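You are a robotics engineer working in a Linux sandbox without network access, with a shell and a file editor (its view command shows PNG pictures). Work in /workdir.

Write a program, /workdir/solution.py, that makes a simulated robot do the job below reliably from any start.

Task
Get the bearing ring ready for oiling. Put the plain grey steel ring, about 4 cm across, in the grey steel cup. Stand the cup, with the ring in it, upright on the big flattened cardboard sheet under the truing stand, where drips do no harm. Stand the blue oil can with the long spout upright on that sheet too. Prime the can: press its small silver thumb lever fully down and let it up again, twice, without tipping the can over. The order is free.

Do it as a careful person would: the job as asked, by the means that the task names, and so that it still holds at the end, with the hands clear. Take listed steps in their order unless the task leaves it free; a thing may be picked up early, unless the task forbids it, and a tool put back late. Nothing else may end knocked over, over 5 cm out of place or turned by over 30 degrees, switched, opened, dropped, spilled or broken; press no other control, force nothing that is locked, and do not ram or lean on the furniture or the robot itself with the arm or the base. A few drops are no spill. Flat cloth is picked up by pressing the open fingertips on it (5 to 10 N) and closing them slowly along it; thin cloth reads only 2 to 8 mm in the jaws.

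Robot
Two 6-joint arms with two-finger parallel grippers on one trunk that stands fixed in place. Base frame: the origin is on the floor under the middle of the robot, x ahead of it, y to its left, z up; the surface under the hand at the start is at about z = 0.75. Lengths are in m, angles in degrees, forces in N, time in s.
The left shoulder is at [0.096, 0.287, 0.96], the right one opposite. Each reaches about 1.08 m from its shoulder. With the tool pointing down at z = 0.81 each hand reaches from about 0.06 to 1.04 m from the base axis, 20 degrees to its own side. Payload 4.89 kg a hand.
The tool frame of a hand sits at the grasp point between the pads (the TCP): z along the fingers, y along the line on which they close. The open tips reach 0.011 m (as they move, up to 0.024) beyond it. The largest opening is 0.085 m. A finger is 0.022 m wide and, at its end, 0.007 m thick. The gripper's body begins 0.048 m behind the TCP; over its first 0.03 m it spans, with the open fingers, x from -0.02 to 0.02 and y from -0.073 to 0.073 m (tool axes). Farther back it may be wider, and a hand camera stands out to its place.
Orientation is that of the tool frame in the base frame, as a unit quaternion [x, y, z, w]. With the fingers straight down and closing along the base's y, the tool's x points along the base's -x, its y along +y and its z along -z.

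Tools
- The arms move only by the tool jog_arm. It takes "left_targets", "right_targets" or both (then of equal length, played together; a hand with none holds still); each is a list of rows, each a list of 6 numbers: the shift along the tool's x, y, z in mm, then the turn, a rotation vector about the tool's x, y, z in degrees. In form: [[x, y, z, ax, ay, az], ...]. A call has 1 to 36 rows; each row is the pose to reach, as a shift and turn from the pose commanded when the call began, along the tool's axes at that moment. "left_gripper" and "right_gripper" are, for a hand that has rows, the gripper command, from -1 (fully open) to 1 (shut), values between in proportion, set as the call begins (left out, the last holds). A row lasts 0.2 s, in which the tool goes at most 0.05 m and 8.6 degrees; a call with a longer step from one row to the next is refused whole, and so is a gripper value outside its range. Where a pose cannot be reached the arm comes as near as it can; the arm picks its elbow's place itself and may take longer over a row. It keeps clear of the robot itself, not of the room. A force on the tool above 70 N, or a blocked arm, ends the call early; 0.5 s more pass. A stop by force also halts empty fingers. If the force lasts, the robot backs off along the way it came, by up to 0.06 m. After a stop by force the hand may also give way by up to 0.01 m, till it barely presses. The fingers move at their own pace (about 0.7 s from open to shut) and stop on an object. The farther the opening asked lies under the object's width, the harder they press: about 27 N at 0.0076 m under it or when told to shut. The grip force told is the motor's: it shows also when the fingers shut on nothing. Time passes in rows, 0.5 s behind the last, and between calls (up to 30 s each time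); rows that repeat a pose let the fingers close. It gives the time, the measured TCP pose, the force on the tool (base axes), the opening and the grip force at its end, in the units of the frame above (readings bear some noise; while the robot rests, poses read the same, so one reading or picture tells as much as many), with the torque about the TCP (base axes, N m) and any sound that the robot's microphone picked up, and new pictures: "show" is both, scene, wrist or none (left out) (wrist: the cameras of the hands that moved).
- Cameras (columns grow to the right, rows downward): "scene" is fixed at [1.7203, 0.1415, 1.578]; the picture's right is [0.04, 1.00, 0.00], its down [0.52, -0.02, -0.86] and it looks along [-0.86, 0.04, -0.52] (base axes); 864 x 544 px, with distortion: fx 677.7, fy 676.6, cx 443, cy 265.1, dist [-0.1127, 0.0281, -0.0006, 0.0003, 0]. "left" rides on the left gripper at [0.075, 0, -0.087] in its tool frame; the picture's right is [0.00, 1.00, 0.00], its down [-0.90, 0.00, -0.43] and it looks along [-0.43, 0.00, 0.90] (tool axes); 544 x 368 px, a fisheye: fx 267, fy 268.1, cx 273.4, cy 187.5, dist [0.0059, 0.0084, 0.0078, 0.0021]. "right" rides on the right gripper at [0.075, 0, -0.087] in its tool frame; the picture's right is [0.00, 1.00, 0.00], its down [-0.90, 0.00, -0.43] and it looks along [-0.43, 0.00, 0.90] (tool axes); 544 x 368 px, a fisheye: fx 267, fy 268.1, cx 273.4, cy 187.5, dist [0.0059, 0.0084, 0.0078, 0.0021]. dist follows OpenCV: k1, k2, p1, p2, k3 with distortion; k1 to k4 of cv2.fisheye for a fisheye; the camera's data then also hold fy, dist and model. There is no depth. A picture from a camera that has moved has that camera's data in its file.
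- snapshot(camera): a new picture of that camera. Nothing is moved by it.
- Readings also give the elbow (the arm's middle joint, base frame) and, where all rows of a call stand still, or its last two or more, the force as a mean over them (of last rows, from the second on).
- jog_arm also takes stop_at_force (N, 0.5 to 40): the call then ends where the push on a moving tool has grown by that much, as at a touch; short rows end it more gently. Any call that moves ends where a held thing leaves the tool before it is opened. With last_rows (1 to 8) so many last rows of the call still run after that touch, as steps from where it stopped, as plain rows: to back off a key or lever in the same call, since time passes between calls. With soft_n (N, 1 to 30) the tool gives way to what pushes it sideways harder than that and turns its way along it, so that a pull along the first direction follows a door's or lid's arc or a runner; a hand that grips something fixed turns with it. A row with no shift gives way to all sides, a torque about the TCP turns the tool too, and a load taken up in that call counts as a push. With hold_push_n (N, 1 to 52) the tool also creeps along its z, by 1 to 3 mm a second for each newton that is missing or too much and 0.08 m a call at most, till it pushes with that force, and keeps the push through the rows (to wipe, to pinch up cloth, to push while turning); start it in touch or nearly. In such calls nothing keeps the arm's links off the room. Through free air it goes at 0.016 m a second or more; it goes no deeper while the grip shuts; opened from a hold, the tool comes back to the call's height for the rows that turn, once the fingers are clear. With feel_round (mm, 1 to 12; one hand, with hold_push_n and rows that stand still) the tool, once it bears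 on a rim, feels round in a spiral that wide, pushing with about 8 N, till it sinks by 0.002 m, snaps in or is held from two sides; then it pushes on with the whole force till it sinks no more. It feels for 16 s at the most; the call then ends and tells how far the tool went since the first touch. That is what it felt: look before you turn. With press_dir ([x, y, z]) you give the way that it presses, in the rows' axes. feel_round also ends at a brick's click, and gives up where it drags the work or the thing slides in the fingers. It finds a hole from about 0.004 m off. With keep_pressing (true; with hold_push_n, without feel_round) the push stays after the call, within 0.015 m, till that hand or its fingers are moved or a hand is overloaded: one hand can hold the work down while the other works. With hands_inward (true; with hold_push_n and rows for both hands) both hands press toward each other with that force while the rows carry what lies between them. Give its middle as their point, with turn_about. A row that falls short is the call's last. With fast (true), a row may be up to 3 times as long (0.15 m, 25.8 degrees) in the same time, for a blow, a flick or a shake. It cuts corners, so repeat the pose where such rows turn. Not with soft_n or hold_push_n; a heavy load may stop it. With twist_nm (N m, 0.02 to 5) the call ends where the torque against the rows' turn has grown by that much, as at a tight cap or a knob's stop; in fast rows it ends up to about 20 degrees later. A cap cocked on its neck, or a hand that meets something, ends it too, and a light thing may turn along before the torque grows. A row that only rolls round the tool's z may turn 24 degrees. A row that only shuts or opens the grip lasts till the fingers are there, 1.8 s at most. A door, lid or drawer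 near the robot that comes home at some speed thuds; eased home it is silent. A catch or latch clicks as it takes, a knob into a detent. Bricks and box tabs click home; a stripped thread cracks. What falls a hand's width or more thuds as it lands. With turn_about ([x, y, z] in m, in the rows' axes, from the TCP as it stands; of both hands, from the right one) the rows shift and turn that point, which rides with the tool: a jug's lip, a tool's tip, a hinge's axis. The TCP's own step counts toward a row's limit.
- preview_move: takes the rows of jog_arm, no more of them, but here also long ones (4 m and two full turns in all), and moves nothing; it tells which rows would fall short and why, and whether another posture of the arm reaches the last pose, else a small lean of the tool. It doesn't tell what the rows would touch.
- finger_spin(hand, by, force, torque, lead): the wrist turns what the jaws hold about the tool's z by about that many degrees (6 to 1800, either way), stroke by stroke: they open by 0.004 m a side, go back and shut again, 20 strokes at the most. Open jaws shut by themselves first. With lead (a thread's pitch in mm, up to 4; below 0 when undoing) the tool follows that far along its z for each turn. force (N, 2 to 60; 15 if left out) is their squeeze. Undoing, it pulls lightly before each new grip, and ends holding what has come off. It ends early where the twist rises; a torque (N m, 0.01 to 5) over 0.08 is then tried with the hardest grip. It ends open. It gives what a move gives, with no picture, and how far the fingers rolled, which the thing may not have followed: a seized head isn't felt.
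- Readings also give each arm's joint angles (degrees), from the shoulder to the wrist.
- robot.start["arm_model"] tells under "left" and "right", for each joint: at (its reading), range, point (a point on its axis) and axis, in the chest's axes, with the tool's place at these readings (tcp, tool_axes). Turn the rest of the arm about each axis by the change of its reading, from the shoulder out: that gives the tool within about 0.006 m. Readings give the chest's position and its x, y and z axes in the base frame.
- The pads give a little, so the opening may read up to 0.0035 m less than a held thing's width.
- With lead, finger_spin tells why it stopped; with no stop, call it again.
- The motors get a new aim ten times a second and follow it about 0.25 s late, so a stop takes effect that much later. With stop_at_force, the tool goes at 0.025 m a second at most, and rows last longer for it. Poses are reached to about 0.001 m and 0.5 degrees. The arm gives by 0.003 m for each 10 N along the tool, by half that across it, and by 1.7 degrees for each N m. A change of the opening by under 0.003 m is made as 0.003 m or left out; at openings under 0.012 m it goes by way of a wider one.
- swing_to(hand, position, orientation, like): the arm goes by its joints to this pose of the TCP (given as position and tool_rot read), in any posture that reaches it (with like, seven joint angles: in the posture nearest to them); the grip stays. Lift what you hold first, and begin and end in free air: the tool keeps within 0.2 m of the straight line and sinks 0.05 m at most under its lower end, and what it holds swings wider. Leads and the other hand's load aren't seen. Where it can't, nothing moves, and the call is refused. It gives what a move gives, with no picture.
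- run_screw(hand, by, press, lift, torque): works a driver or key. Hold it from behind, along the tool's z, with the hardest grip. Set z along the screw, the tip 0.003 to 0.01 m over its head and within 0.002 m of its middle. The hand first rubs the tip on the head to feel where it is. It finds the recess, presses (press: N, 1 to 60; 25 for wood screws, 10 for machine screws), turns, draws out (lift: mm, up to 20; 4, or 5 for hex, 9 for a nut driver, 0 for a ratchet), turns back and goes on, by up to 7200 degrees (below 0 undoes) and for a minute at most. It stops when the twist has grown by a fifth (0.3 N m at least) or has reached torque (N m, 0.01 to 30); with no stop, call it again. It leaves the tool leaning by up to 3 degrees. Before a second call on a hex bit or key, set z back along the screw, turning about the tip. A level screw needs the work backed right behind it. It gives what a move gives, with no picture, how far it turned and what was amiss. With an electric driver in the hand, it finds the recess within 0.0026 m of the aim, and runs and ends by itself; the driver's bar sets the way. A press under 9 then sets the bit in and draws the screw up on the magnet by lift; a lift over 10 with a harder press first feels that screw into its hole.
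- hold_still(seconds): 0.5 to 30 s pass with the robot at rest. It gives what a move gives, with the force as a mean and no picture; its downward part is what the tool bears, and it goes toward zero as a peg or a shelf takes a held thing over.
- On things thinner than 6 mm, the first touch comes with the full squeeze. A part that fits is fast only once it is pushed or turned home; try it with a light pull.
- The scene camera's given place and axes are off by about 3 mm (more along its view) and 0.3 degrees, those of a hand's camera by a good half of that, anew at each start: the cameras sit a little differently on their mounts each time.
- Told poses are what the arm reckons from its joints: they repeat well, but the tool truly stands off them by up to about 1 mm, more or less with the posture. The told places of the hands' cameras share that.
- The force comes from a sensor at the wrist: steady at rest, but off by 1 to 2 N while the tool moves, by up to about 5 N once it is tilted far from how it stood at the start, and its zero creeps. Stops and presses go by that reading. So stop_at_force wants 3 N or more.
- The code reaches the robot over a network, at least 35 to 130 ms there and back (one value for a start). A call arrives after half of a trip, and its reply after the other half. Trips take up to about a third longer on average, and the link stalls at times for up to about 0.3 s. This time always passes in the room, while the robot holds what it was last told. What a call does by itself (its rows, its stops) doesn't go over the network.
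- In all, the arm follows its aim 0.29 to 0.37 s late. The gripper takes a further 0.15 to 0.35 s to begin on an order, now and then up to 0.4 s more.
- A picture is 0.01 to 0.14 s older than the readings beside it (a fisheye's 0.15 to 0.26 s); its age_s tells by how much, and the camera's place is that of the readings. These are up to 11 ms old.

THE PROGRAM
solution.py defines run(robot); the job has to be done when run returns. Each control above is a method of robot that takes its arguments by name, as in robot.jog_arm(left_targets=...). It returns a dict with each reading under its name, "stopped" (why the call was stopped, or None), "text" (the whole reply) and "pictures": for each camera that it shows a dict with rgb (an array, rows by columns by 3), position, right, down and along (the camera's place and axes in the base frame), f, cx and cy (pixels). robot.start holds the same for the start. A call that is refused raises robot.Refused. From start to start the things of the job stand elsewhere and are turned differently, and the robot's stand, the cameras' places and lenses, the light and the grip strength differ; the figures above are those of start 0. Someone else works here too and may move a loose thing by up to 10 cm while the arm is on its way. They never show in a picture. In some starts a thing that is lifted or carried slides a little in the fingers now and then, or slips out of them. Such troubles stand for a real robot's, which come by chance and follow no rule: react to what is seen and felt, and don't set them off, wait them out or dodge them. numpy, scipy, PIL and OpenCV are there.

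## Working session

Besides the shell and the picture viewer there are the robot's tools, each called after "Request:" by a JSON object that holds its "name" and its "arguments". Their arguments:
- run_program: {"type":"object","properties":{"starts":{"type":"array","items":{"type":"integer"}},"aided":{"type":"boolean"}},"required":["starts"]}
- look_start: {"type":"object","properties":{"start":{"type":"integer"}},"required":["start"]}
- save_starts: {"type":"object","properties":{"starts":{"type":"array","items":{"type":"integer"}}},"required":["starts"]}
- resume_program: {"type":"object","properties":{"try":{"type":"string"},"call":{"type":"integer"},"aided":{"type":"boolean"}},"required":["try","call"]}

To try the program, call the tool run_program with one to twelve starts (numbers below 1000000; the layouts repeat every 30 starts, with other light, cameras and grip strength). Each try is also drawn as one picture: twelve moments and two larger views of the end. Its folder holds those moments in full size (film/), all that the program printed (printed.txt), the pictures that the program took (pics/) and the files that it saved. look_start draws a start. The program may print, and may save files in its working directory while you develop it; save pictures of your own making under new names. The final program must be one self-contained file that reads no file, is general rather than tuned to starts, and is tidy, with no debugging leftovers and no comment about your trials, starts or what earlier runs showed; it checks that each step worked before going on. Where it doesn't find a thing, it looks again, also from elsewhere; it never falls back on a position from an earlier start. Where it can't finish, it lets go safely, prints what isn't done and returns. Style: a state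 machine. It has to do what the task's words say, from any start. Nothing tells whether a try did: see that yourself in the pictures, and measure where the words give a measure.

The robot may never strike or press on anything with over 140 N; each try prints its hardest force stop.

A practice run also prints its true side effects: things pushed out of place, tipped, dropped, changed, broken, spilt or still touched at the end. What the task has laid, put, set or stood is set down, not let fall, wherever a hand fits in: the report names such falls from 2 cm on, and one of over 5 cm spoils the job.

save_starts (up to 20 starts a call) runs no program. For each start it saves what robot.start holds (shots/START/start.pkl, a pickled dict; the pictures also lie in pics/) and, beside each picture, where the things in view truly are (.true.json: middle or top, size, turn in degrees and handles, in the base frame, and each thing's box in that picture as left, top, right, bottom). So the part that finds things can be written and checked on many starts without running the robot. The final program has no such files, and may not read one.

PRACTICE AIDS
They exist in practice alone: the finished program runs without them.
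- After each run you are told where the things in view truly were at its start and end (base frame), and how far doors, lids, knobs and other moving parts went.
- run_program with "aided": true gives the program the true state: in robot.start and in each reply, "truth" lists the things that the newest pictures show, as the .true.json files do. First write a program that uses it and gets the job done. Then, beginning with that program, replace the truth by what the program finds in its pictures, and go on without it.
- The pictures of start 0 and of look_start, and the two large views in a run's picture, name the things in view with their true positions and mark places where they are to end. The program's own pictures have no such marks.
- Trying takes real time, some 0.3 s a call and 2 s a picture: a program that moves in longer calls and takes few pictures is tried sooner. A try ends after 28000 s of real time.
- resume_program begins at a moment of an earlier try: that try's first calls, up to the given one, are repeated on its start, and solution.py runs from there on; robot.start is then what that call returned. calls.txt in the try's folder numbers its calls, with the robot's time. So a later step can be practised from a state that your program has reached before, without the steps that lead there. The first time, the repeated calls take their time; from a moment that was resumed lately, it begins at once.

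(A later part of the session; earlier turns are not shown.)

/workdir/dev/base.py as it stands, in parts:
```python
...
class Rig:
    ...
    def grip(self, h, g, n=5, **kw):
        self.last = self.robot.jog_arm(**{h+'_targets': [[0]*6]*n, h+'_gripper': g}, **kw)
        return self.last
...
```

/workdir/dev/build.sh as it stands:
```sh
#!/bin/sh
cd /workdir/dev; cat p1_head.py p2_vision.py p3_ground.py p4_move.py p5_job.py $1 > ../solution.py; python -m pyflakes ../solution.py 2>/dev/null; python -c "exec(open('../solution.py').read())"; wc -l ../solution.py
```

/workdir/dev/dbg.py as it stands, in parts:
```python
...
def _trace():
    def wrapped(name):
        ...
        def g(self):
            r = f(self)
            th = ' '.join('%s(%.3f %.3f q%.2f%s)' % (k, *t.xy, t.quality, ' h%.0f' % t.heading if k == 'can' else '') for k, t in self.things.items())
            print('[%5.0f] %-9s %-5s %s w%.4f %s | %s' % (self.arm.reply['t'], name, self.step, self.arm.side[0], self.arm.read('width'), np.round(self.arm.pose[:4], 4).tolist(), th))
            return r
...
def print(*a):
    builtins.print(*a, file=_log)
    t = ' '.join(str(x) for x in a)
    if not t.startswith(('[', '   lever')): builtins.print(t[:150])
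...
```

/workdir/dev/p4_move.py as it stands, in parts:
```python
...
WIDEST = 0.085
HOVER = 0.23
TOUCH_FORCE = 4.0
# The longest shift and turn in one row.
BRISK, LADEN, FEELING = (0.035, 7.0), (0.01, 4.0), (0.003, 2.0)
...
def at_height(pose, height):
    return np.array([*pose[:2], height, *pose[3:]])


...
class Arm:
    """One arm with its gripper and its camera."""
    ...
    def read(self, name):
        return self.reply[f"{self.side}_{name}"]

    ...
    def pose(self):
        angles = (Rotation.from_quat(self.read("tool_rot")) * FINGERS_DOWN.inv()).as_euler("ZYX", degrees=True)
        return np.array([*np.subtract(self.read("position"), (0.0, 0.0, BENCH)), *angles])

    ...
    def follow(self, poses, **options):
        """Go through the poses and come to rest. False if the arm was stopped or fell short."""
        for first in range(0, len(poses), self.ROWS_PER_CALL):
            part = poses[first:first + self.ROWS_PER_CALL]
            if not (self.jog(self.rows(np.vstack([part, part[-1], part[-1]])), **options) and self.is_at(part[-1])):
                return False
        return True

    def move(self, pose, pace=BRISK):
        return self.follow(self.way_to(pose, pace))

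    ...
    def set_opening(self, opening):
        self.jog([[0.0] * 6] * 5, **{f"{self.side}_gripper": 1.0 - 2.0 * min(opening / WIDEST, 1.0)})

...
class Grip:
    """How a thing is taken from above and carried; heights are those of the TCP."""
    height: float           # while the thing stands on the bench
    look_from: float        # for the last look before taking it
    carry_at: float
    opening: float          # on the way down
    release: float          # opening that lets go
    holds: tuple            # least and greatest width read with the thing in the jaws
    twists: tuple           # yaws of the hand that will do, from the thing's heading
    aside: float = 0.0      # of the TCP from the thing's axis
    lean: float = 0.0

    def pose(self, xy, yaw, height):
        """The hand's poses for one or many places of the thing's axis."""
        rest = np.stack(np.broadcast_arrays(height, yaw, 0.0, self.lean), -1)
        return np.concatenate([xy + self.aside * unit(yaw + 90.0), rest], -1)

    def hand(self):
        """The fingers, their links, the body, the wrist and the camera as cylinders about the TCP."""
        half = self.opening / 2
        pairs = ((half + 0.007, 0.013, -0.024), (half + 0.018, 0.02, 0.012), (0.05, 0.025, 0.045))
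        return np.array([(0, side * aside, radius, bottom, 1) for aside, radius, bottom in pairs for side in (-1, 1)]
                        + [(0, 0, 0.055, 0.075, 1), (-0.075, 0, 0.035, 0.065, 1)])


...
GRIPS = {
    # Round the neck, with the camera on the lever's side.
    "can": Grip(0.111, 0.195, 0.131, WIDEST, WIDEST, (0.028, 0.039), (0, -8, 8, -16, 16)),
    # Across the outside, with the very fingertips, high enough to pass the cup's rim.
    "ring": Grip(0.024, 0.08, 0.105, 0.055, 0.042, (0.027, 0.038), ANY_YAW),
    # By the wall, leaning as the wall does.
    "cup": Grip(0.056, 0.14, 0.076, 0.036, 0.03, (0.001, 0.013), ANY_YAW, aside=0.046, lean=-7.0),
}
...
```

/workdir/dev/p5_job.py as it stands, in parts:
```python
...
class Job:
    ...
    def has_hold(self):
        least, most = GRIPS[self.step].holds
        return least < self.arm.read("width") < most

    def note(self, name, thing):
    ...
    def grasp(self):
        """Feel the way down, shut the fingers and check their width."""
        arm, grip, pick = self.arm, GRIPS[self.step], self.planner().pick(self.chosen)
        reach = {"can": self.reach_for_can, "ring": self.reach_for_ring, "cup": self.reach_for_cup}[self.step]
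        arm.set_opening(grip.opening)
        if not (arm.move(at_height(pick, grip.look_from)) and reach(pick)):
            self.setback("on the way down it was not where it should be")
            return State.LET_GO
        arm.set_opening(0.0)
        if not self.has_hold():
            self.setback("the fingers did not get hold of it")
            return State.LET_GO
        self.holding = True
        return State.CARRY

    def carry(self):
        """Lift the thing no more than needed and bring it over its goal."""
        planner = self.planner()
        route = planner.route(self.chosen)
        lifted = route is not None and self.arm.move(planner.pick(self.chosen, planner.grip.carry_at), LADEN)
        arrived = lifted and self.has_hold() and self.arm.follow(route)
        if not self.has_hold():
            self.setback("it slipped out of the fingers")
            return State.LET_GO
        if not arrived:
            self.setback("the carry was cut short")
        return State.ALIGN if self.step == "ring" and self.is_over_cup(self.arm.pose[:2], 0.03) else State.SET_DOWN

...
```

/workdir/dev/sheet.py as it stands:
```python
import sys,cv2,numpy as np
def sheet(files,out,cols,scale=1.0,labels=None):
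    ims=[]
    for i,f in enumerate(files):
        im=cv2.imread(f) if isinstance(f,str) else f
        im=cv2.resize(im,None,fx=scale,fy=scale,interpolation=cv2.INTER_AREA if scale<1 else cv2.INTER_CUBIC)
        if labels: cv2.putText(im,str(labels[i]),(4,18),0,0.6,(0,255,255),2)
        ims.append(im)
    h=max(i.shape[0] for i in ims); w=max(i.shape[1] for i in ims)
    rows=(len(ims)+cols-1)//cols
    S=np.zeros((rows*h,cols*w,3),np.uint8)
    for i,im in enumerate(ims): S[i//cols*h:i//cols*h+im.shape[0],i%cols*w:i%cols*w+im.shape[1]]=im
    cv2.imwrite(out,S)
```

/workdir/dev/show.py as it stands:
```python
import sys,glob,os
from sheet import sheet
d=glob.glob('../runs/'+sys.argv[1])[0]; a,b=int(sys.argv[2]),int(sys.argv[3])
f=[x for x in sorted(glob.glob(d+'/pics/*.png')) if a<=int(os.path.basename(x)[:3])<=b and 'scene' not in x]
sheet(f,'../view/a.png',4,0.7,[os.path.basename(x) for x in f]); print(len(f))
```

```bash
cd /workdir/runs/016_start62; ls . film pics | head -120 | tr '\n' ' '; echo; sed -n 1,75p calls.txt | tr '\n' ';'; echo; cat printed.txt
```

```text
.: calls.txt film film.png pics printed.txt solution.py  film: 00_0s.png 01_16s.png 02_40s.png 03_61s.png 04_85s.png 05_105s.png 06_139s.png 07_165s.png 08_207s.png 09_248s.png 10_311s.png 11_352s.png  pics: 000_left.json 000_left.png 000_right.json 000_right.png 000_scene.json 000_scene.png 004_right.json 004_right.png 006_right.json 006_right.png 010_left.json 010_left.png 013_left.json 013_left.png 018_left.json 018_left.png 021_left.json 021_left.png 026_left.json 026_left.png 028_left.json 028_left.png 040_left.json 040_left.png 043_left.json 043_left.png 046_left.json 046_left.png 051_left.json 051_left.png 053_left.json 053_left.png 066_left.json 066_left.png 069_left.json 069_left.png 072_left.json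 072_left.png 077_left.json 077_left.png 079_left.json 079_left.png 093_left.json 093_left.png 096_left.json 096_left.png 134_left.json 134_left.png 169_left.json 169_left.png 174_left.json 174_left.png 186_left.json 186_left.png 196_left.json 196_left.png 199_left.json 199_left.png 202_left.json 202_left.png 208_left.json 208_left.png 219_left.json 219_left.png 221_left.json 221_left.png 224_left.json 224_left.png 
1 3.1 s jog_arm;2 5.4 s jog_arm;3 5.4 s snapshot;4 7.5 s jog_arm;5 7.6 s snapshot;6 10.7 s jog_arm;7 13.6 s jog_arm;8 13.6 s snapshot;9 15.7 s jog_arm;10 15.8 s snapshot;11 17.6 s preview_move;12 22.7 s jog_arm;13 24.6 s jog_arm;14 24.7 s snapshot;15 28.2 s jog_arm;16 28.2 s snapshot;17 30.0 s jog_arm;18 31.2 s jog_arm;19 34.7 s jog_arm;20 34.8 s snapshot;21 38.3 s jog_arm;22 38.4 s snapshot;23 40.5 s jog_arm;24 43.4 s jog_arm;25 44.9 s jog_arm;26 48.5 s jog_arm;27 51.0 s jog_arm;28 53.1 s jog_arm;29 54.8 s jog_arm;30 56.0 s jog_arm;31 56.1 s snapshot;32 56.2 s preview_move;33 57.5 s jog_arm;34 57.6 s snapshot;35 61.1 s jog_arm;36 61.2 s snapshot;37 62.9 s jog_arm;38 64.2 s jog_arm;39 67.7 s jog_arm;40 67.7 s snapshot;41 71.2 s jog_arm;42 71.3 s snapshot;43 73.4 s jog_arm;44 76.1 s jog_arm;45 77.8 s jog_arm;46 79.4 s jog_arm;47 80.6 s jog_arm;48 82.9 s jog_arm;49 84.9 s jog_arm;50 86.6 s jog_arm;51 87.9 s jog_arm;52 88.0 s snapshot;53 88.1 s preview_move;54 89.4 s jog_arm;55 89.5 s snapshot;56 93.0 s jog_arm;57 93.0 s snapshot;58 94.7 s jog_arm;59 96.0 s jog_arm;60 99.5 s jog_arm;61 99.6 s snapshot;62 103.1 s jog_arm;63 103.1 s snapshot;64 105.2 s jog_arm;65 108.1 s jog_arm;66 109.8 s jog_arm;67 114.9 s jog_arm;68 118.0 s jog_arm;69 120.1 s jog_arm;70 122.8 s jog_arm;71 125.1 s jog_arm;72 126.8 s jog_arm;73 128.0 s jog_arm;74 128.1 s snapshot;75 129.4 s jog_arm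;
While trying to stand the oil can on the sheet: it slipped out of the fingers.
While trying to stand the oil can on the sheet: the carry was cut short.
The ring is in the cup, the cup and the oil can stand on the sheet, and the can is primed.
```

View /workdir/runs/016_start62/film.png

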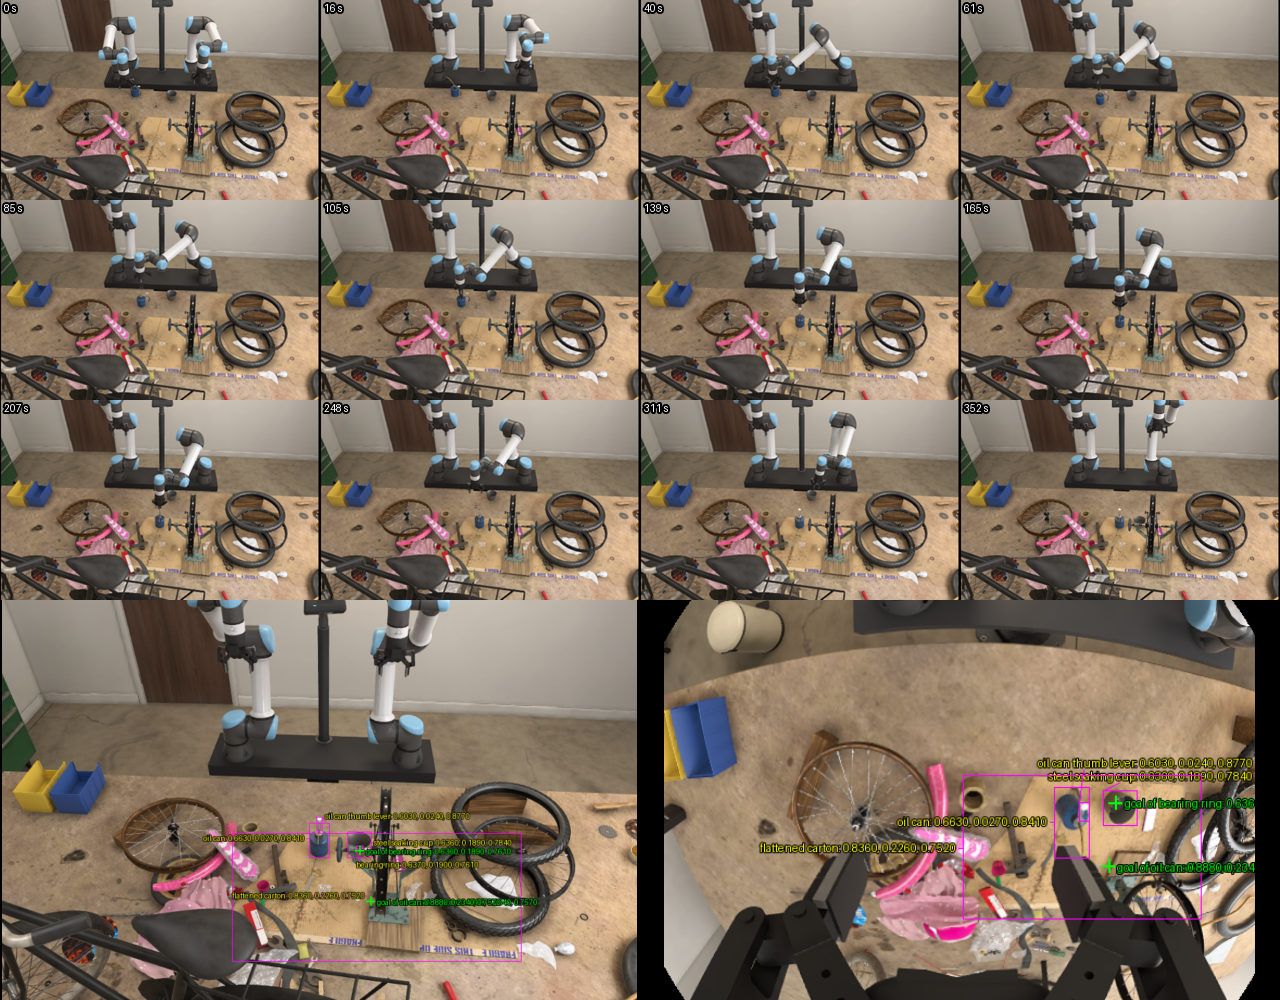

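```bash
cd /workdir; cat > solution.py <<'E'
def run(robot):
    print(robot.start["text"][:1800])
    robot.snapshot(camera="scene"); robot.snapshot(camera="left")
E
cd dev; python show.py '016_start62' 18 69
```

```text
11
```

Request:
{"name": "resume_program", "arguments": {"try": "016_start62", "call": 46}}

```text
start 62: the program ran to its end; ended at 80 s after 2 calls; force stops 1, the hardest at 70 N; side effects: none; picture: runs/017_start62/film.png
truly, at the start (base frame, m): bearing ring middle [0.421, -0.023, 0.753], turned 61.0 degrees; steel soaking cup middle [0.3, 0.112, 0.78], turned 148.0 degrees; flattened carton middle [0.834, 0.226, 0.752], turned -90.0 degrees; oil can middle [0.261, -0.245, 0.837], turned -122.0 degrees; oil can thumb lever middle [0.293, -0.194, 0.873], turned to -0.0 degrees (shut 0.0, open 22.0); left feeler screw middle [0.758, 0.319, 1.026], turned to 0.0 degrees (shut 2160.0, open -1440.0); right feeler screw middle [0.753, 0.225, 1.021], turned to -0.0 degrees (shut 2160.0, open -1440.0); spoke nipple middle [0.773, 0.27, 1.018], turned to -40.0 degrees (shut 720.0, open -900.0); thick cardboard core middle [0.599, -0.26, 0.787], turned -90.0 degrees; spoke nipple middle [0.795, 0.273, 0.98], turned to -15.0 degrees (shut 720.0, open -900.0); wrapped pink chain guard middle [0.736, -0.315, 0.813], turned -125.0 degrees; black seat pin middle [0.688, -0.288, 0.76], turned 136.0 degrees; spoke nipple middle [0.825, 0.27, 0.949], turned to -190.0 degrees (shut 720.0, open -900.0); gauge arm middle [0.828, 0.28, 0.917], turned to 0.5 degrees (shut 0.0, open 32.0); pink mudguard middle [0.735, -0.452, 0.797], turned -91.0 degrees; pipe wrench middle [0.751, -0.123, 0.763], turned -167.0 degrees
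truly, at the end (base frame, m): bearing ring middle [0.421, -0.023, 0.753], turned 61.0 degrees; steel soaking cup middle [0.3, 0.112, 0.78], turned 148.0 degrees; flattened carton middle [0.834, 0.226, 0.752], turned -90.0 degrees; oil can middle [0.406, -0.169, 0.837], turned -77.0 degrees; oil can thumb lever middle [0.393, -0.111, 0.873], turned to -0.0 degrees (shut 0.0, open 22.0); thick cardboard core middle [0.599, -0.26, 0.787], turned -90.0 degrees; black seat pin middle [0.688, -0.288, 0.76], turned 136.0 degrees; wrapped pink chain guard middle [0.736, -0.315, 0.813], turned -125.0 degrees; pipe wrench middle [0.751, -0.123, 0.763], turned -167.0 degrees; wrench adjusting screw middle [0.833, -0.091, 0.768], turned to -0.0 degrees (shut -1440.0, open 1620.0); pink mudguard middle [0.735, -0.452, 0.797], turned -91.0 degrees
truly, parts that move: oil can thumb lever turns from 0 (shut) to 22 (open) degrees: -0 at the start, -0 to -0 on the way, -0 at the end; left feeler screw turns from 2160 (shut) to -1440 (open) degrees: 0 at the start, 0 to 0 on the way, 0 at the end; right feeler screw turns from 2160 (shut) to -1440 (open) degrees: -0 at the start, -0 to -0 on the way, -0 at the end; spoke nipple turns from 720 (shut) to -900 (open) degrees: -40 at the start, -40 to -40 on the way, -40 at the end; spoke nipple turns from 720 (shut) to -900 (open) degrees: -15 at the start, -15 to -15 on the way, -15 at the end; spoke nipple turns from 720 (shut) to -900 (open) degrees: -190 at the start, -190 to -190 on the way, -190 at the end; gauge arm turns from 0 (shut) to 32 (open) degrees: 0.5 at the start, 0.5 to 0.5 on the way, 0.5 at the end; spoke nipple turns from 720 (shut) to -900 (open) degrees: 0 at the start, 0 to 0 on the way, 0 at the end
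t: 79.4
left_position: [0.4024, -0.1461, 0.8818]
left_tool_rot: [0.621, 0.784, 0.0, 0.002]
left_wrist_force: [-0.2, -0.2, 1.0]
left_ft_torque: [0.05, -0.03, 0.02]
left_width: 0.036
left_grasp_force: 0.1
left_joint angles: [47.2, 30.0, 0.0, 91.4, 121.7, 90.0, -29.7]
left_elbow: [0.1992, 0.2592, 1.3279]
right_position: [0.3604, -0.2887, 1.4201]
right_tool_rot: [0.002, 1.0, -0.003, 0.0]
right_wrist_force: [-0.2, 0.5, 0.2]
right_ft_torque: [-0.05, -0.02, -0.01]
right_width: 0.0852
right_grasp_force: 0.0
right_joint angles: [-0.3, -9.6, 0.0, 53.4, 43.7, 90.3, -0.1]
right_elbow: [-0.0111, -0.413, 1.3789]
left joints allow a turn about the tool's z of: [140.0, -200.0]
chest position: [-0.0, 0.0002, 0.9599]
chest axes: [[1.0, 0.0, 0.0001], [0.0, 1.0, -0.0003], [-0.0001, 0.0003, 1.0]]
stops so far: 1, the hardest at 70 N
stopped in row 6 (left hand): the force on the tool passed its limit at 70 N (the readings are from after the stop); the commanded pose is now the measured one
```

View /workdir/view/a.png

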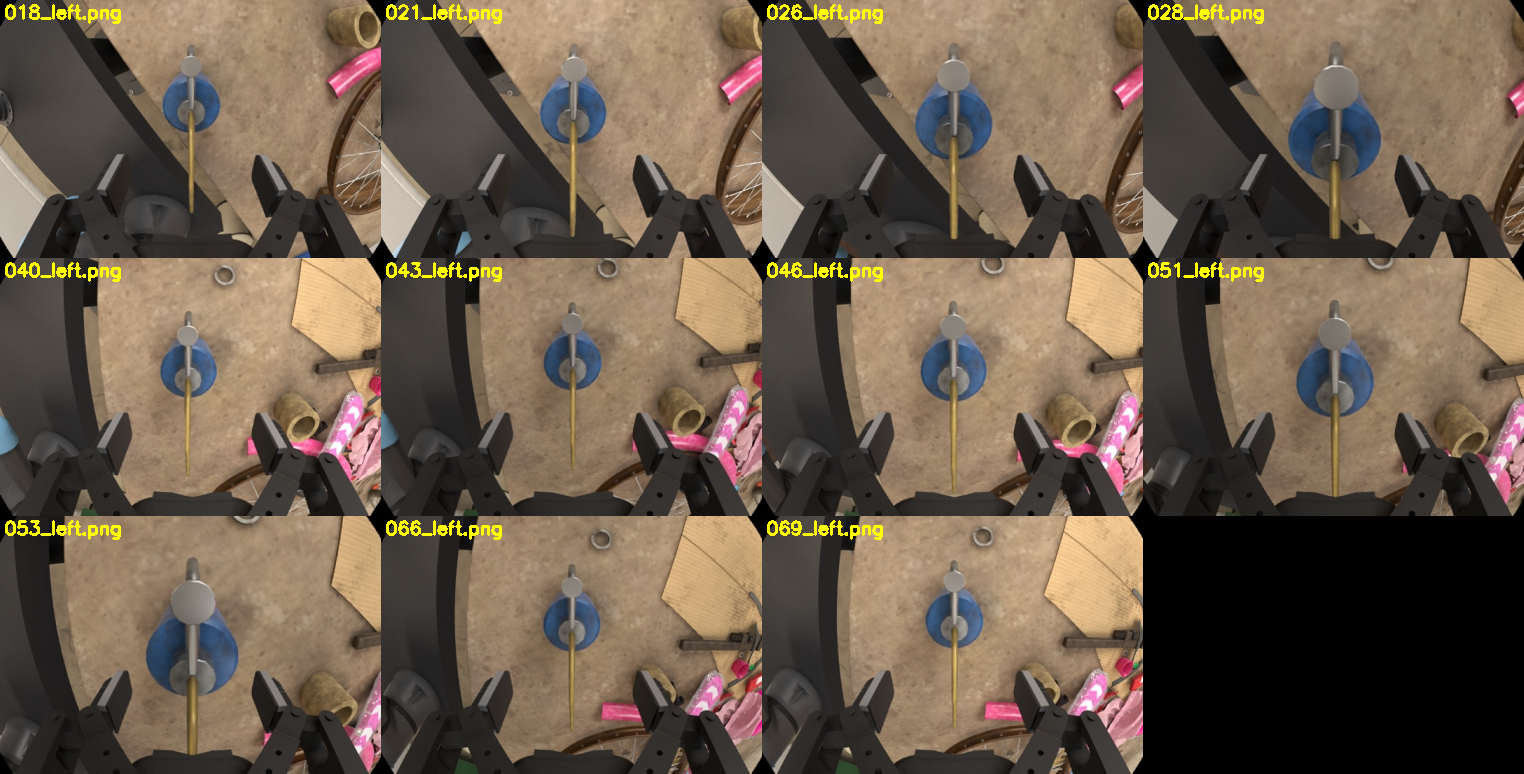

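```bash
cd /workdir; cp dev/final_v4.py solution.py; ls runs/017_start62/pics; cd dev; python - <<'E'
import glob,cv2,numpy as np
f=sorted(glob.glob('../runs/017_start62/pics/*.png')); print(f)
s=[x for x in f if 'scene' in x][-1]; l=[x for x in f if 'left' in x][-1]
a=cv2.imread(s)[130:330,260:480]; a=cv2.resize(a,None,fx=3.68,fy=3.68,interpolation=cv2.INTER_CUBIC)
b=cv2.resize(cv2.imread(l),None,fx=2,fy=2)
h=min(a.shape[0],b.shape[0]); cv2.imwrite('../view/a.png',np.hstack([a[:h],b[:h]]))
E
```

```text
061_scene.json
061_scene.png
062_left.json
062_left.png
['../runs/017_start62/pics/061_scene.png', '../runs/017_start62/pics/062_left.png']
```

View /workdir/view/a.png

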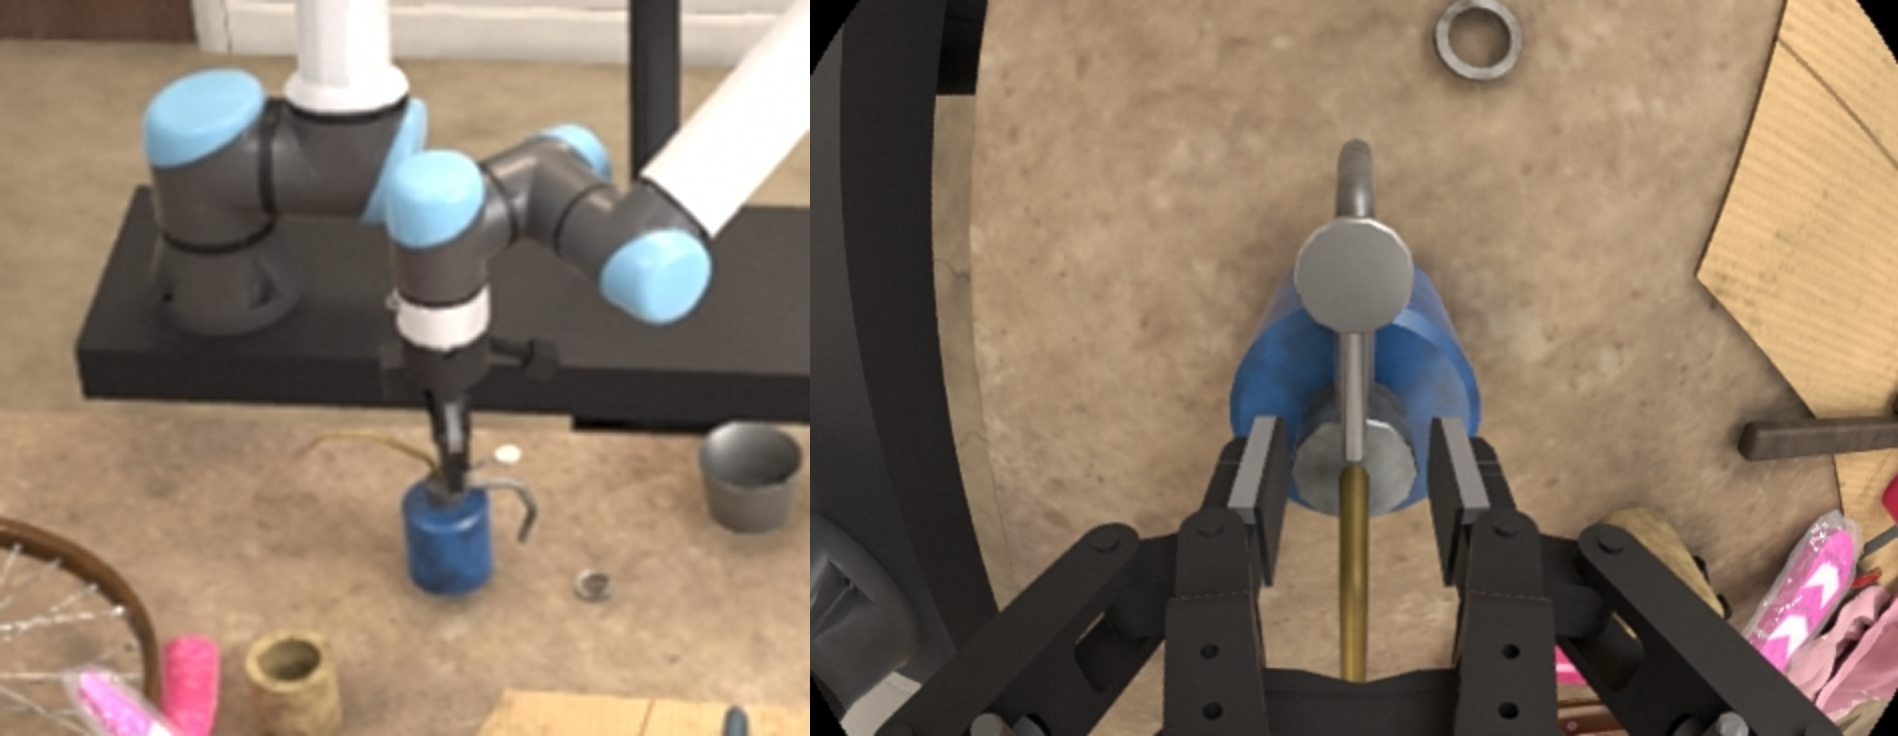

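```bash
cd /workdir; cat > solution.py <<'E'
def run(robot):
    def show(tag, r):
        print(tag, r["left_position"], r["left_wrist_force"], r["left_width"], r["left_grasp_force"], r["stopped"])
    show("start", robot.start)
    z = [[0.0] * 6]
    show("open", robot.jog_arm(left_targets=z * 4, left_gripper=1 - 2 * 0.041 / 0.085))
    for w in (0.033, 0.029, 0.026, 0.02, 0.014, 0.0):
        show("to %.3f" % w, robot.jog_arm(left_targets=z * 4, left_gripper=1 - 2 * w / 0.085))
    robot.snapshot(camera="left")
    show("open", robot.jog_arm(left_targets=z * 4, left_gripper=1 - 2 * 0.022 / 0.085))
    show("feel", robot.jog_arm(left_targets=[[0, 0, 1.0 * k, 0, 0, 0] for k in range(1, 20)], stop_at_force=4))
E
```

```text
(no output)
```

Request:
{"name": "resume_program", "arguments": {"try": "016_start62", "call": 45}}

```text
start 62: the program ran to its end; ended at 94 s after 10 calls; force stops 0; side effects: oil can is still touched; picture: runs/018_start62/film.png
truly, at the start (base frame, m): bearing ring middle [0.421, -0.023, 0.753], turned 61.0 degrees; steel soaking cup middle [0.3, 0.112, 0.78], turned 148.0 degrees; flattened carton middle [0.834, 0.226, 0.752], turned -90.0 degrees; oil can middle [0.261, -0.245, 0.837], turned -122.0 degrees; oil can thumb lever middle [0.293, -0.194, 0.873], turned to -0.0 degrees (shut 0.0, open 22.0); left feeler screw middle [0.758, 0.319, 1.026], turned to 0.0 degrees (shut 2160.0, open -1440.0); right feeler screw middle [0.753, 0.225, 1.021], turned to -0.0 degrees (shut 2160.0, open -1440.0); spoke nipple middle [0.773, 0.27, 1.018], turned to -40.0 degrees (shut 720.0, open -900.0); thick cardboard core middle [0.599, -0.26, 0.787], turned -90.0 degrees; spoke nipple middle [0.795, 0.273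, 0.98], turned to -15.0 degrees (shut 720.0, open -900.0); wrapped pink chain guard middle [0.736, -0.315, 0.813], turned -125.0 degrees; black seat pin middle [0.688, -0.288, 0.76], turned 136.0 degrees; spoke nipple middle [0.825, 0.27, 0.949], turned to -190.0 degrees (shut 720.0, open -900.0); gauge arm middle [0.828, 0.28, 0.917], turned to 0.5 degrees (shut 0.0, open 32.0); pink mudguard middle [0.735, -0.452, 0.797], turned -91.0 degrees; pipe wrench middle [0.751, -0.123, 0.763], turned -167.0 degrees
truly, at the end (base frame, m): bearing ring middle [0.421, -0.023, 0.753], turned 61.0 degrees; steel soaking cup middle [0.3, 0.112, 0.78], turned 148.0 degrees; flattened carton middle [0.834, 0.226, 0.752], turned -90.0 degrees; oil can middle [0.376, -0.188, 0.837], turned -84.0 degrees; oil can thumb lever middle [0.37, -0.128, 0.873], turned to -0.0 degrees (shut 0.0, open 22.0); thick cardboard core middle [0.599, -0.26, 0.787], turned -90.0 degrees; black seat pin middle [0.688, -0.288, 0.76], turned 136.0 degrees; wrapped pink chain guard middle [0.736, -0.315, 0.813], turned -125.0 degrees; pipe wrench middle [0.751, -0.123, 0.763], turned -167.0 degrees
truly, parts that move: oil can thumb lever turns from 0 (shut) to 22 (open) degrees: -0 at the start, -0 to -0 on the way, -0 at the end; left feeler screw turns from 2160 (shut) to -1440 (open) degrees: 0 at the start, 0 to 0 on the way, 0 at the end; right feeler screw turns from 2160 (shut) to -1440 (open) degrees: -0 at the start, -0 to -0 on the way, -0 at the end; spoke nipple turns from 720 (shut) to -900 (open) degrees: -40 at the start, -40 to -40 on the way, -40 at the end; spoke nipple turns from 720 (shut) to -900 (open) degrees: -15 at the start, -15 to -15 on the way, -15 at the end; spoke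 nipple turns from 720 (shut) to -900 (open) degrees: -190 at the start, -190 to -190 on the way, -190 at the end; gauge arm turns from 0 (shut) to 32 (open) degrees: 0.5 at the start, 0.5 to 0.5 on the way, 0.5 at the end; spoke nipple turns from 720 (shut) to -900 (open) degrees: 0 at the start, 0 to 0 on the way, 0 at the end
start [0.3733, -0.1674, 0.8806] [0.5, -0.7, -3.6] 0.0341 40.6 None
open [0.3734, -0.1674, 0.8806] [0.9, -1.4, 0.5] 0.0412 0.2 None
to 0.033 [0.3734, -0.1674, 0.8806] [1.1, -1.3, 0.6] 0.0331 0.1 None
to 0.029 [0.373, -0.1673, 0.8814] [0.8, -0.7, 1.7] 0.0293 0.3 None
to 0.026 [0.3729, -0.1673, 0.8816] [-0.3, 0.2, 4.0] 0.0264 0.4 None
to 0.020 [0.3731, -0.1671, 0.8819] [0.6, -0.3, 3.9] 0.0204 0.0 None
to 0.014 [0.3743, -0.167, 0.8821] [0.2, 0.7, 4.3] 0.014 0.1 None
to 0.000 [0.3734, -0.1676, 0.8821] [1.0, -1.4, 3.3] 0.0072 40.8 None
open [0.3736, -0.1674, 0.8819] [1.3, 0.3, 2.8] 0.0224 0.2 None
feel [0.3737, -0.1674, 0.8819] [1.0, -0.6, 0.9] 0.0224 0.1 stopped in row 3 (left hand): the force on the tool changed by as much as was asked; the commanded pose now lies on the row's line, as far along as the tool got
```

```bash
cd /workdir; cp dev/final_v4.py solution.py
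```

```text
(no output)
```

```bash
cd /workdir/dev; cat > e7.py <<'E'


def run(robot):
    arm = Arm(robot, "left")
    def show(tag):
        r = arm.reply
        print(tag, r["t"], np.round(arm.pose[:4], 4).tolist(), r["left_wrist_force"], r["left_width"], r["left_grasp_force"], r["stopped"])
    show("start")
    start = at_height(arm.pose, H)
    arm.move(start, LADEN); show("lifted")
    end = start + (0.16, 0.118, 0, 38, 0, 0)
    arm.follow(np.linspace(start, end, 21)[1:]); show("carried")
E
(cat p1_head.py p2_vision.py p3_ground.py p4_move.py e7.py; echo "H = 0.131") > ../solution.py
```

```text
(no output)
```

Request:
{"name": "resume_program", "arguments": {"try": "016_start62", "call": 44}}

```text
start 62: the program ran to its end; ended at 80 s after 2 calls; force stops 0; side effects: oil can is still touched; oil can lever is still touched; picture: runs/019_start62/film.png
truly, at the start (base frame, m): bearing ring middle [0.421, -0.023, 0.753], turned 61.0 degrees; steel soaking cup middle [0.3, 0.112, 0.78], turned 148.0 degrees; flattened carton middle [0.834, 0.226, 0.752], turned -90.0 degrees; oil can middle [0.261, -0.245, 0.837], turned -122.0 degrees; oil can thumb lever middle [0.293, -0.194, 0.873], turned to -0.0 degrees (shut 0.0, open 22.0); left feeler screw middle [0.758, 0.319, 1.026], turned to 0.0 degrees (shut 2160.0, open -1440.0); right feeler screw middle [0.753, 0.225, 1.021], turned to -0.0 degrees (shut 2160.0, open -1440.0); spoke nipple middle [0.773, 0.27, 1.018], turned to -40.0 degrees (shut 720.0, open -900.0); thick cardboard core middle [0.599, -0.26, 0.787], turned -90.0 degrees; spoke nipple middle [0.795, 0.273, 0.98], turned to -15.0 degrees (shut 720.0, open -900.0); wrapped pink chain guard middle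 [0.736, -0.315, 0.813], turned -125.0 degrees; black seat pin middle [0.688, -0.288, 0.76], turned 136.0 degrees; spoke nipple middle [0.825, 0.27, 0.949], turned to -190.0 degrees (shut 720.0, open -900.0); gauge arm middle [0.828, 0.28, 0.917], turned to 0.5 degrees (shut 0.0, open 32.0); pink mudguard middle [0.735, -0.452, 0.797], turned -91.0 degrees; pipe wrench middle [0.751, -0.123, 0.763], turned -167.0 degrees
truly, at the end (base frame, m): bearing ring middle [0.421, -0.023, 0.753], turned 61.0 degrees; steel soaking cup middle [0.3, 0.112, 0.78], turned 148.0 degrees; flattened carton middle [0.834, 0.226, 0.752], turned -90.0 degrees; oil can middle [0.434, -0.159, 0.843], turned -71.0 degrees; oil can thumb lever middle [0.418, -0.099, 0.875], turned to -0.0 degrees (shut 0.0, open 22.0); thick cardboard core middle [0.599, -0.26, 0.787], turned -90.0 degrees; black seat pin middle [0.688, -0.288, 0.76], turned 136.0 degrees; pipe wrench middle [0.751, -0.123, 0.763], turned -167.0 degrees; wrapped pink chain guard middle [0.736, -0.315, 0.813], turned -125.0 degrees; wrench adjusting screw middle [0.833, -0.091, 0.768], turned to -0.0 degrees (shut -1440.0, open 1620.0); curved tyre lever middle [0.831, -0.006, 0.755], turned 162.0 degrees; pink mudguard middle [0.735, -0.452, 0.797], turned -91.0 degrees
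truly, parts that move: oil can thumb lever turns from 0 (shut) to 22 (open) degrees: -0 at the start, -0 to -0 on the way, -0 at the end; left feeler screw turns from 2160 (shut) to -1440 (open) degrees: 0 at the start, 0 to 0 on the way, 0 at the end; right feeler screw turns from 2160 (shut) to -1440 (open) degrees: -0 at the start, -0 to -0 on the way, -0 at the end; spoke nipple turns from 720 (shut) to -900 (open) degrees: -40 at the start, -40 to -40 on the way, -40 at the end; spoke nipple turns from 720 (shut) to -900 (open) degrees: -15 at the start, -15 to -15 on the way, -15 at the end; spoke nipple turns from 720 (shut) to -900 (open) degrees: -190 at the start, -190 to -190 on the way, -190 at the end; gauge arm turns from 0 (shut) to 32 (open) degrees: 0.5 at the start, 0.5 to 0.5 on the way, 0.5 at the end; spoke nipple turns from 720 (shut) to -900 (open) degrees: 0 at the start, 0 to 0 on the way, 0 at the end
start 76.1 [0.3739, -0.1669, 0.1111, -86.19] [1.4, -1.1, 0.4] 0.0341 40.6 None
lifted 77.6 [0.3731, -0.1674, 0.1305, -86.1899] [0.2, -0.1, -3.7] 0.0341 40.2 None
carried 80.0 [0.4274, -0.1285, 0.1373, -73.4829] [-0.9, -1.7, 0.6] 0.006 38.6 stopped in row 7 (left hand): the held thing left the tool; the commanded pose is now the measured one
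```

```bash
cd /workdir/dev; (cat p1_head.py p2_vision.py p3_ground.py p4_move.py e7.py; echo "H = 0.138") > ../solution.py
```

```text
(no output)
```

Request:
{"name": "resume_program", "arguments": {"try": "016_start62", "call": 44}}

```text
start 62: the program ran to its end; ended at 83 s after 2 calls; force stops 0; side effects: oil can is still touched; picture: runs/020_start62/film.png
truly, at the start (base frame, m): bearing ring middle [0.421, -0.023, 0.753], turned 61.0 degrees; steel soaking cup middle [0.3, 0.112, 0.78], turned 148.0 degrees; flattened carton middle [0.834, 0.226, 0.752], turned -90.0 degrees; oil can middle [0.261, -0.245, 0.837], turned -122.0 degrees; oil can thumb lever middle [0.293, -0.194, 0.873], turned to -0.0 degrees (shut 0.0, open 22.0); left feeler screw middle [0.758, 0.319, 1.026], turned to 0.0 degrees (shut 2160.0, open -1440.0); right feeler screw middle [0.753, 0.225, 1.021], turned to -0.0 degrees (shut 2160.0, open -1440.0); spoke nipple middle [0.773, 0.27, 1.018], turned to -40.0 degrees (shut 720.0, open -900.0); thick cardboard core middle [0.599, -0.26, 0.787], turned -90.0 degrees; spoke nipple middle [0.795, 0.273, 0.98], turned to -15.0 degrees (shut 720.0, open -900.0); wrapped pink chain guard middle [0.736, -0.315, 0.813], turned -125.0 degrees; black seat pin middle [0.688, -0.288, 0.76], turned 136.0 degrees; spoke nipple middle [0.825, 0.27, 0.949], turned to -190.0 degrees (shut 720.0, open -900.0); gauge arm middle [0.828, 0.28, 0.917], turned to 0.5 degrees (shut 0.0, open 32.0); pink mudguard middle [0.735, -0.452, 0.797], turned -91.0 degrees; pipe wrench middle [0.751, -0.123, 0.763], turned -167.0 degrees
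truly, at the end (base frame, m): bearing ring middle [0.421, -0.023, 0.753], turned 61.0 degrees; steel soaking cup middle [0.3, 0.112, 0.78], turned 148.0 degrees; flattened carton middle [0.834, 0.226, 0.752], turned -90.0 degrees; oil can middle [0.545, -0.062, 0.864], turned -48.0 degrees; oil can thumb lever middle [0.505, -0.018, 0.9], turned to -0.0 degrees (shut 0.0, open 22.0); thick cardboard core middle [0.599, -0.26, 0.787], turned -90.0 degrees; pipe wrench middle [0.751, -0.123, 0.763], turned -167.0 degrees; black seat pin middle [0.688, -0.288, 0.76], turned 136.0 degrees; wrench adjusting screw middle [0.833, -0.091, 0.768], turned to -0.0 degrees (shut -1440.0, open 1620.0); curved tyre lever middle [0.831, -0.006, 0.755], turned 162.0 degrees; wrapped pink chain guard middle [0.736, -0.315, 0.813], turned -125.0 degrees; wrench jaw middle [0.86, -0.09, 0.765], slid to -0.0 (shut -0.016, open 0.018); small zip bag middle [0.842, 0.058, 0.756]; short tube offcut middle [0.874, -0.118, 0.77]; pink bell cover middle [0.862, -0.173, 0.769], turned -90.0 degrees; right feeler screw middle [0.753, 0.225, 1.021], turned to -0.0 degrees (shut 2160.0, open -1440.0)
truly, parts that move: oil can thumb lever turns from 0 (shut) to 22 (open) degrees: -0 at the start, -0 to -0 on the way, -0 at the end; left feeler screw turns from 2160 (shut) to -1440 (open) degrees: 0 at the start, 0 to 0 on the way, 0 at the end; right feeler screw turns from 2160 (shut) to -1440 (open) degrees: -0 at the start, -0 to -0 on the way, -0 at the end; spoke nipple turns from 720 (shut) to -900 (open) degrees: -40 at the start, -40 to -40 on the way, -40 at the end; spoke nipple turns from 720 (shut) to -900 (open) degrees: -15 at the start, -15 to -15 on the way, -15 at the end;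 spoke nipple turns from 720 (shut) to -900 (open) degrees: -190 at the start, -190 to -190 on the way, -190 at the end; gauge arm turns from 0 (shut) to 32 (open) degrees: 0.5 at the start, 0.5 to 0.5 on the way, 0.5 at the end; wrench adjusting screw turns from -1440 (shut) to 1620 (open) degrees: -0 at the start, -0 to -0 on the way, -0 at the end
start 76.1 [0.3739, -0.1669, 0.1111, -86.19] [1.4, -1.1, 0.4] 0.0341 40.6 None
lifted 77.8 [0.3732, -0.1669, 0.1376, -86.1899] [0.2, -0.3, -3.8] 0.0341 40.2 None
carried 82.8 [0.5337, -0.0494, 0.1383, -48.3095] [0.2, -0.3, -3.7] 0.0341 40.6 None
```

```bash
cd /workdir; cp dev/final_v4.py solution.py
```

```text
(no output)
```

```bash
cd /workdir/runs; for n in 'can ' 'cup '; do echo "set_down $n:"; grep -H "set_down  $n" 01[0-5]*/trace.txt | sed -E 's/^0([0-9]+)_start([0-9]+).* w([0-9.]+) \[[^,]*, [^,]*, ([^,]*),.*/\2:\4/' | tr '\n' ' '; echo; done; grep -h -B2 -A4 'left the tool' 011_start49/trace.txt 011_start47/trace.txt | cut -c1-170; grep -c 'left the tool' 00*/printed.txt | grep -v ':0'
```

```text
set_down can :
44:0.115 45:0.1155 46:0.1154 47:0.1156 48:0.115 49:0.1153 50:0.115 51:0.1153 52:0.115 53:0.1151 54:0.115 55:0.1185 56:0.1177 57:0.115 58:0.1149 59:0.1154 0:0.1175 10:0.1155 13:0.1118 13:0.1151 16:0.1147 18:0.1144 21:0.1143 3:0.1148 21:0.1188 3:0.1154 11:0.115 12:0.1147 20:0.1148 5:0.1155 7:0.1152 
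set_down cup :
44:0.0606 45:0.0599 46:0.0605 47:0.0643 48:0.0599 49:0.0601 50:0.06 51:0.0603 52:0.0607 53:0.0605 54:0.061 55:0.0601 56:0.0597 57:0.0605 58:0.0605 59:0.0603 0:0.0603 10:0.0604 13:0.0563 13:0.0603 16:0.0599 18:0.0603 21:0.0602 3:0.0608 21:0.0593 3:0.0604 11:0.0608 12:0.0602 20:0.0601 5:0.0606 7:0.0607 
[   25] aim       can   l w0.0853 [0.4188, -0.1963, 0.2057, 101.195] | can(0.419 -0.197 q0.94 h117) cup(0.399 0.072 q1.00) ring(0.419 0.372 q0.21)
[   40] grasp     can   l w0.0329 [0.4187, -0.1964, 0.1114, 101.1953] | can(0.419 -0.197 q0.94 h117) cup(0.399 0.072 q1.00) ring(0.419 0.372 q0.21)
   STOP stopped in row 4 (left hand): the held thing left the tool; the commanded pose is now the measured one 
While trying to stand the oil can on the sheet: it slipped out of the fingers.
[   42] carry     can   l w0.0071 [0.4199, -0.1962, 0.1322, 101.1955] | can(0.419 -0.197 q0.94 h117) cup(0.399 0.072 q1.00) ring(0.419 0.372 q0.21)
[   48] let_go    can   l w0.0849 [0.4194, -0.1968, 0.2302, 101.1955] | can(0.419 -0.197 q0.94 h117) cup(0.399 0.072 q1.00) ring(0.419 0.372 q0.21)
[   50] check     can   l w0.0849 [0.4194, -0.1968, 0.2302, 101.1955] | cup(0.399 0.072 q1.00) ring(0.419 0.372 q0.21) can(0.422 -0.196 q0.94 h102)
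--
[  211] aim       ring  l w0.0851 [0.5918, 0.1493, 0.1002, 0.1145] | cup(0.421 0.120 q1.00) can(0.741 -0.076 q0.94 h-0) ring(0.591 0.150 q0.23)
[  226] grasp     ring  l w0.0347 [0.5917, 0.1493, 0.0251, -0.4584] | cup(0.421 0.120 q1.00) can(0.741 -0.076 q0.94 h-0) ring(0.591 0.150 q0.23)
   STOP stopped in row 5 (left hand): the held thing left the tool; the commanded pose is now the measured one 
While trying to put the ring in the cup: it slipped out of the fingers.
[  228] carry     ring  l w0.0000 [0.5913, 0.1499, 0.067, 0.1146] | cup(0.421 0.120 q1.00) can(0.741 -0.076 q0.94 h-0) ring(0.591 0.150 q0.23)
[  235] let_go    ring  l w0.0851 [0.5916, 0.15, 0.2292, 0.1146] | cup(0.421 0.120 q1.00) can(0.741 -0.076 q0.94 h-0) ring(0.591 0.150 q0.23)
[  236] check     ring  l w0.0851 [0.5916, 0.1501, 0.23, 0.1146] | cup(0.421 0.120 q1.00) can(0.741 -0.076 q0.94 h-0) ring(0.590 0.149 q0.17)
```

```bash
cd /workdir/dev; python - <<'E'
def edit(p, pairs):
    s=open(p).read()
    for a,b in pairs:
        assert s.count(a)==1,(p,a,s.count(a))
        s=s.replace(a,b)
    open(p,'w').write(s)
edit('p4_move.py',[
('TOUCH_FORCE = 4.0\n','TOUCH_FORCE, SNAG_FORCE, LEAST_SQUEEZE = 4.0, 6.0, 5.0\n'),
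('''    aside: float = 0.0      # of the TCP from the thing's axis
''','''    shut_to: float = 0.0    # opening that grips
    aside: float = 0.0      # of the TCP from the thing's axis
'''),
('''    # Round the neck, with the camera on the lever's side.
    "can": Grip(0.111, 0.195, 0.131, WIDEST, WIDEST, (0.028, 0.039), (0, -8, 8, -16, 16)),
''','''    # Round the neck, with the camera on the lever's side; the jaws stay too wide to catch the spout.
    "can": Grip(0.111, 0.195, 0.136, WIDEST, WIDEST, (0.028, 0.039), (0, -8, 8, -16, 16), shut_to=0.029),
'''),
('Grip(0.056, 0.14, 0.076,','Grip(0.056, 0.14, 0.088,'),
])
edit('p5_job.py',[
('''        return least < self.arm.read("width") < most
''','''        return least < self.arm.read("width") < most and self.arm.read("grasp_force") > LEAST_SQUEEZE
'''),
('''        """Feel the way down, shut the fingers and check their width."""''','''        """Feel the way down, shut the fingers and check their hold."""'''),
('''        arm.set_opening(0.0)
        if not self.has_hold():''','''        arm.set_opening(grip.shut_to)
        if not self.has_hold():'''),
('''"""Lift the thing no more than needed and bring it over its goal."""''','''"""Lift the thing a little and bring it slowly over its goal, stopping if it catches on anything."""'''),
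('self.arm.follow(route)\n','self.arm.follow(route, stop_at_force=SNAG_FORCE)\n'),
])
edit('dbg.py',[
("w%.4f %s | %s' % (self.arm.reply['t'], name, self.step, self.arm.side[0], self.arm.read('width'),","w%.4f g%.0f %s | %s' % (self.arm.reply['t'], name, self.step, self.arm.side[0], self.arm.read('width'), self.arm.read('grasp_force'),"),
])
E
./build.sh dbg.py
```

```text
1008 ../solution.py
```

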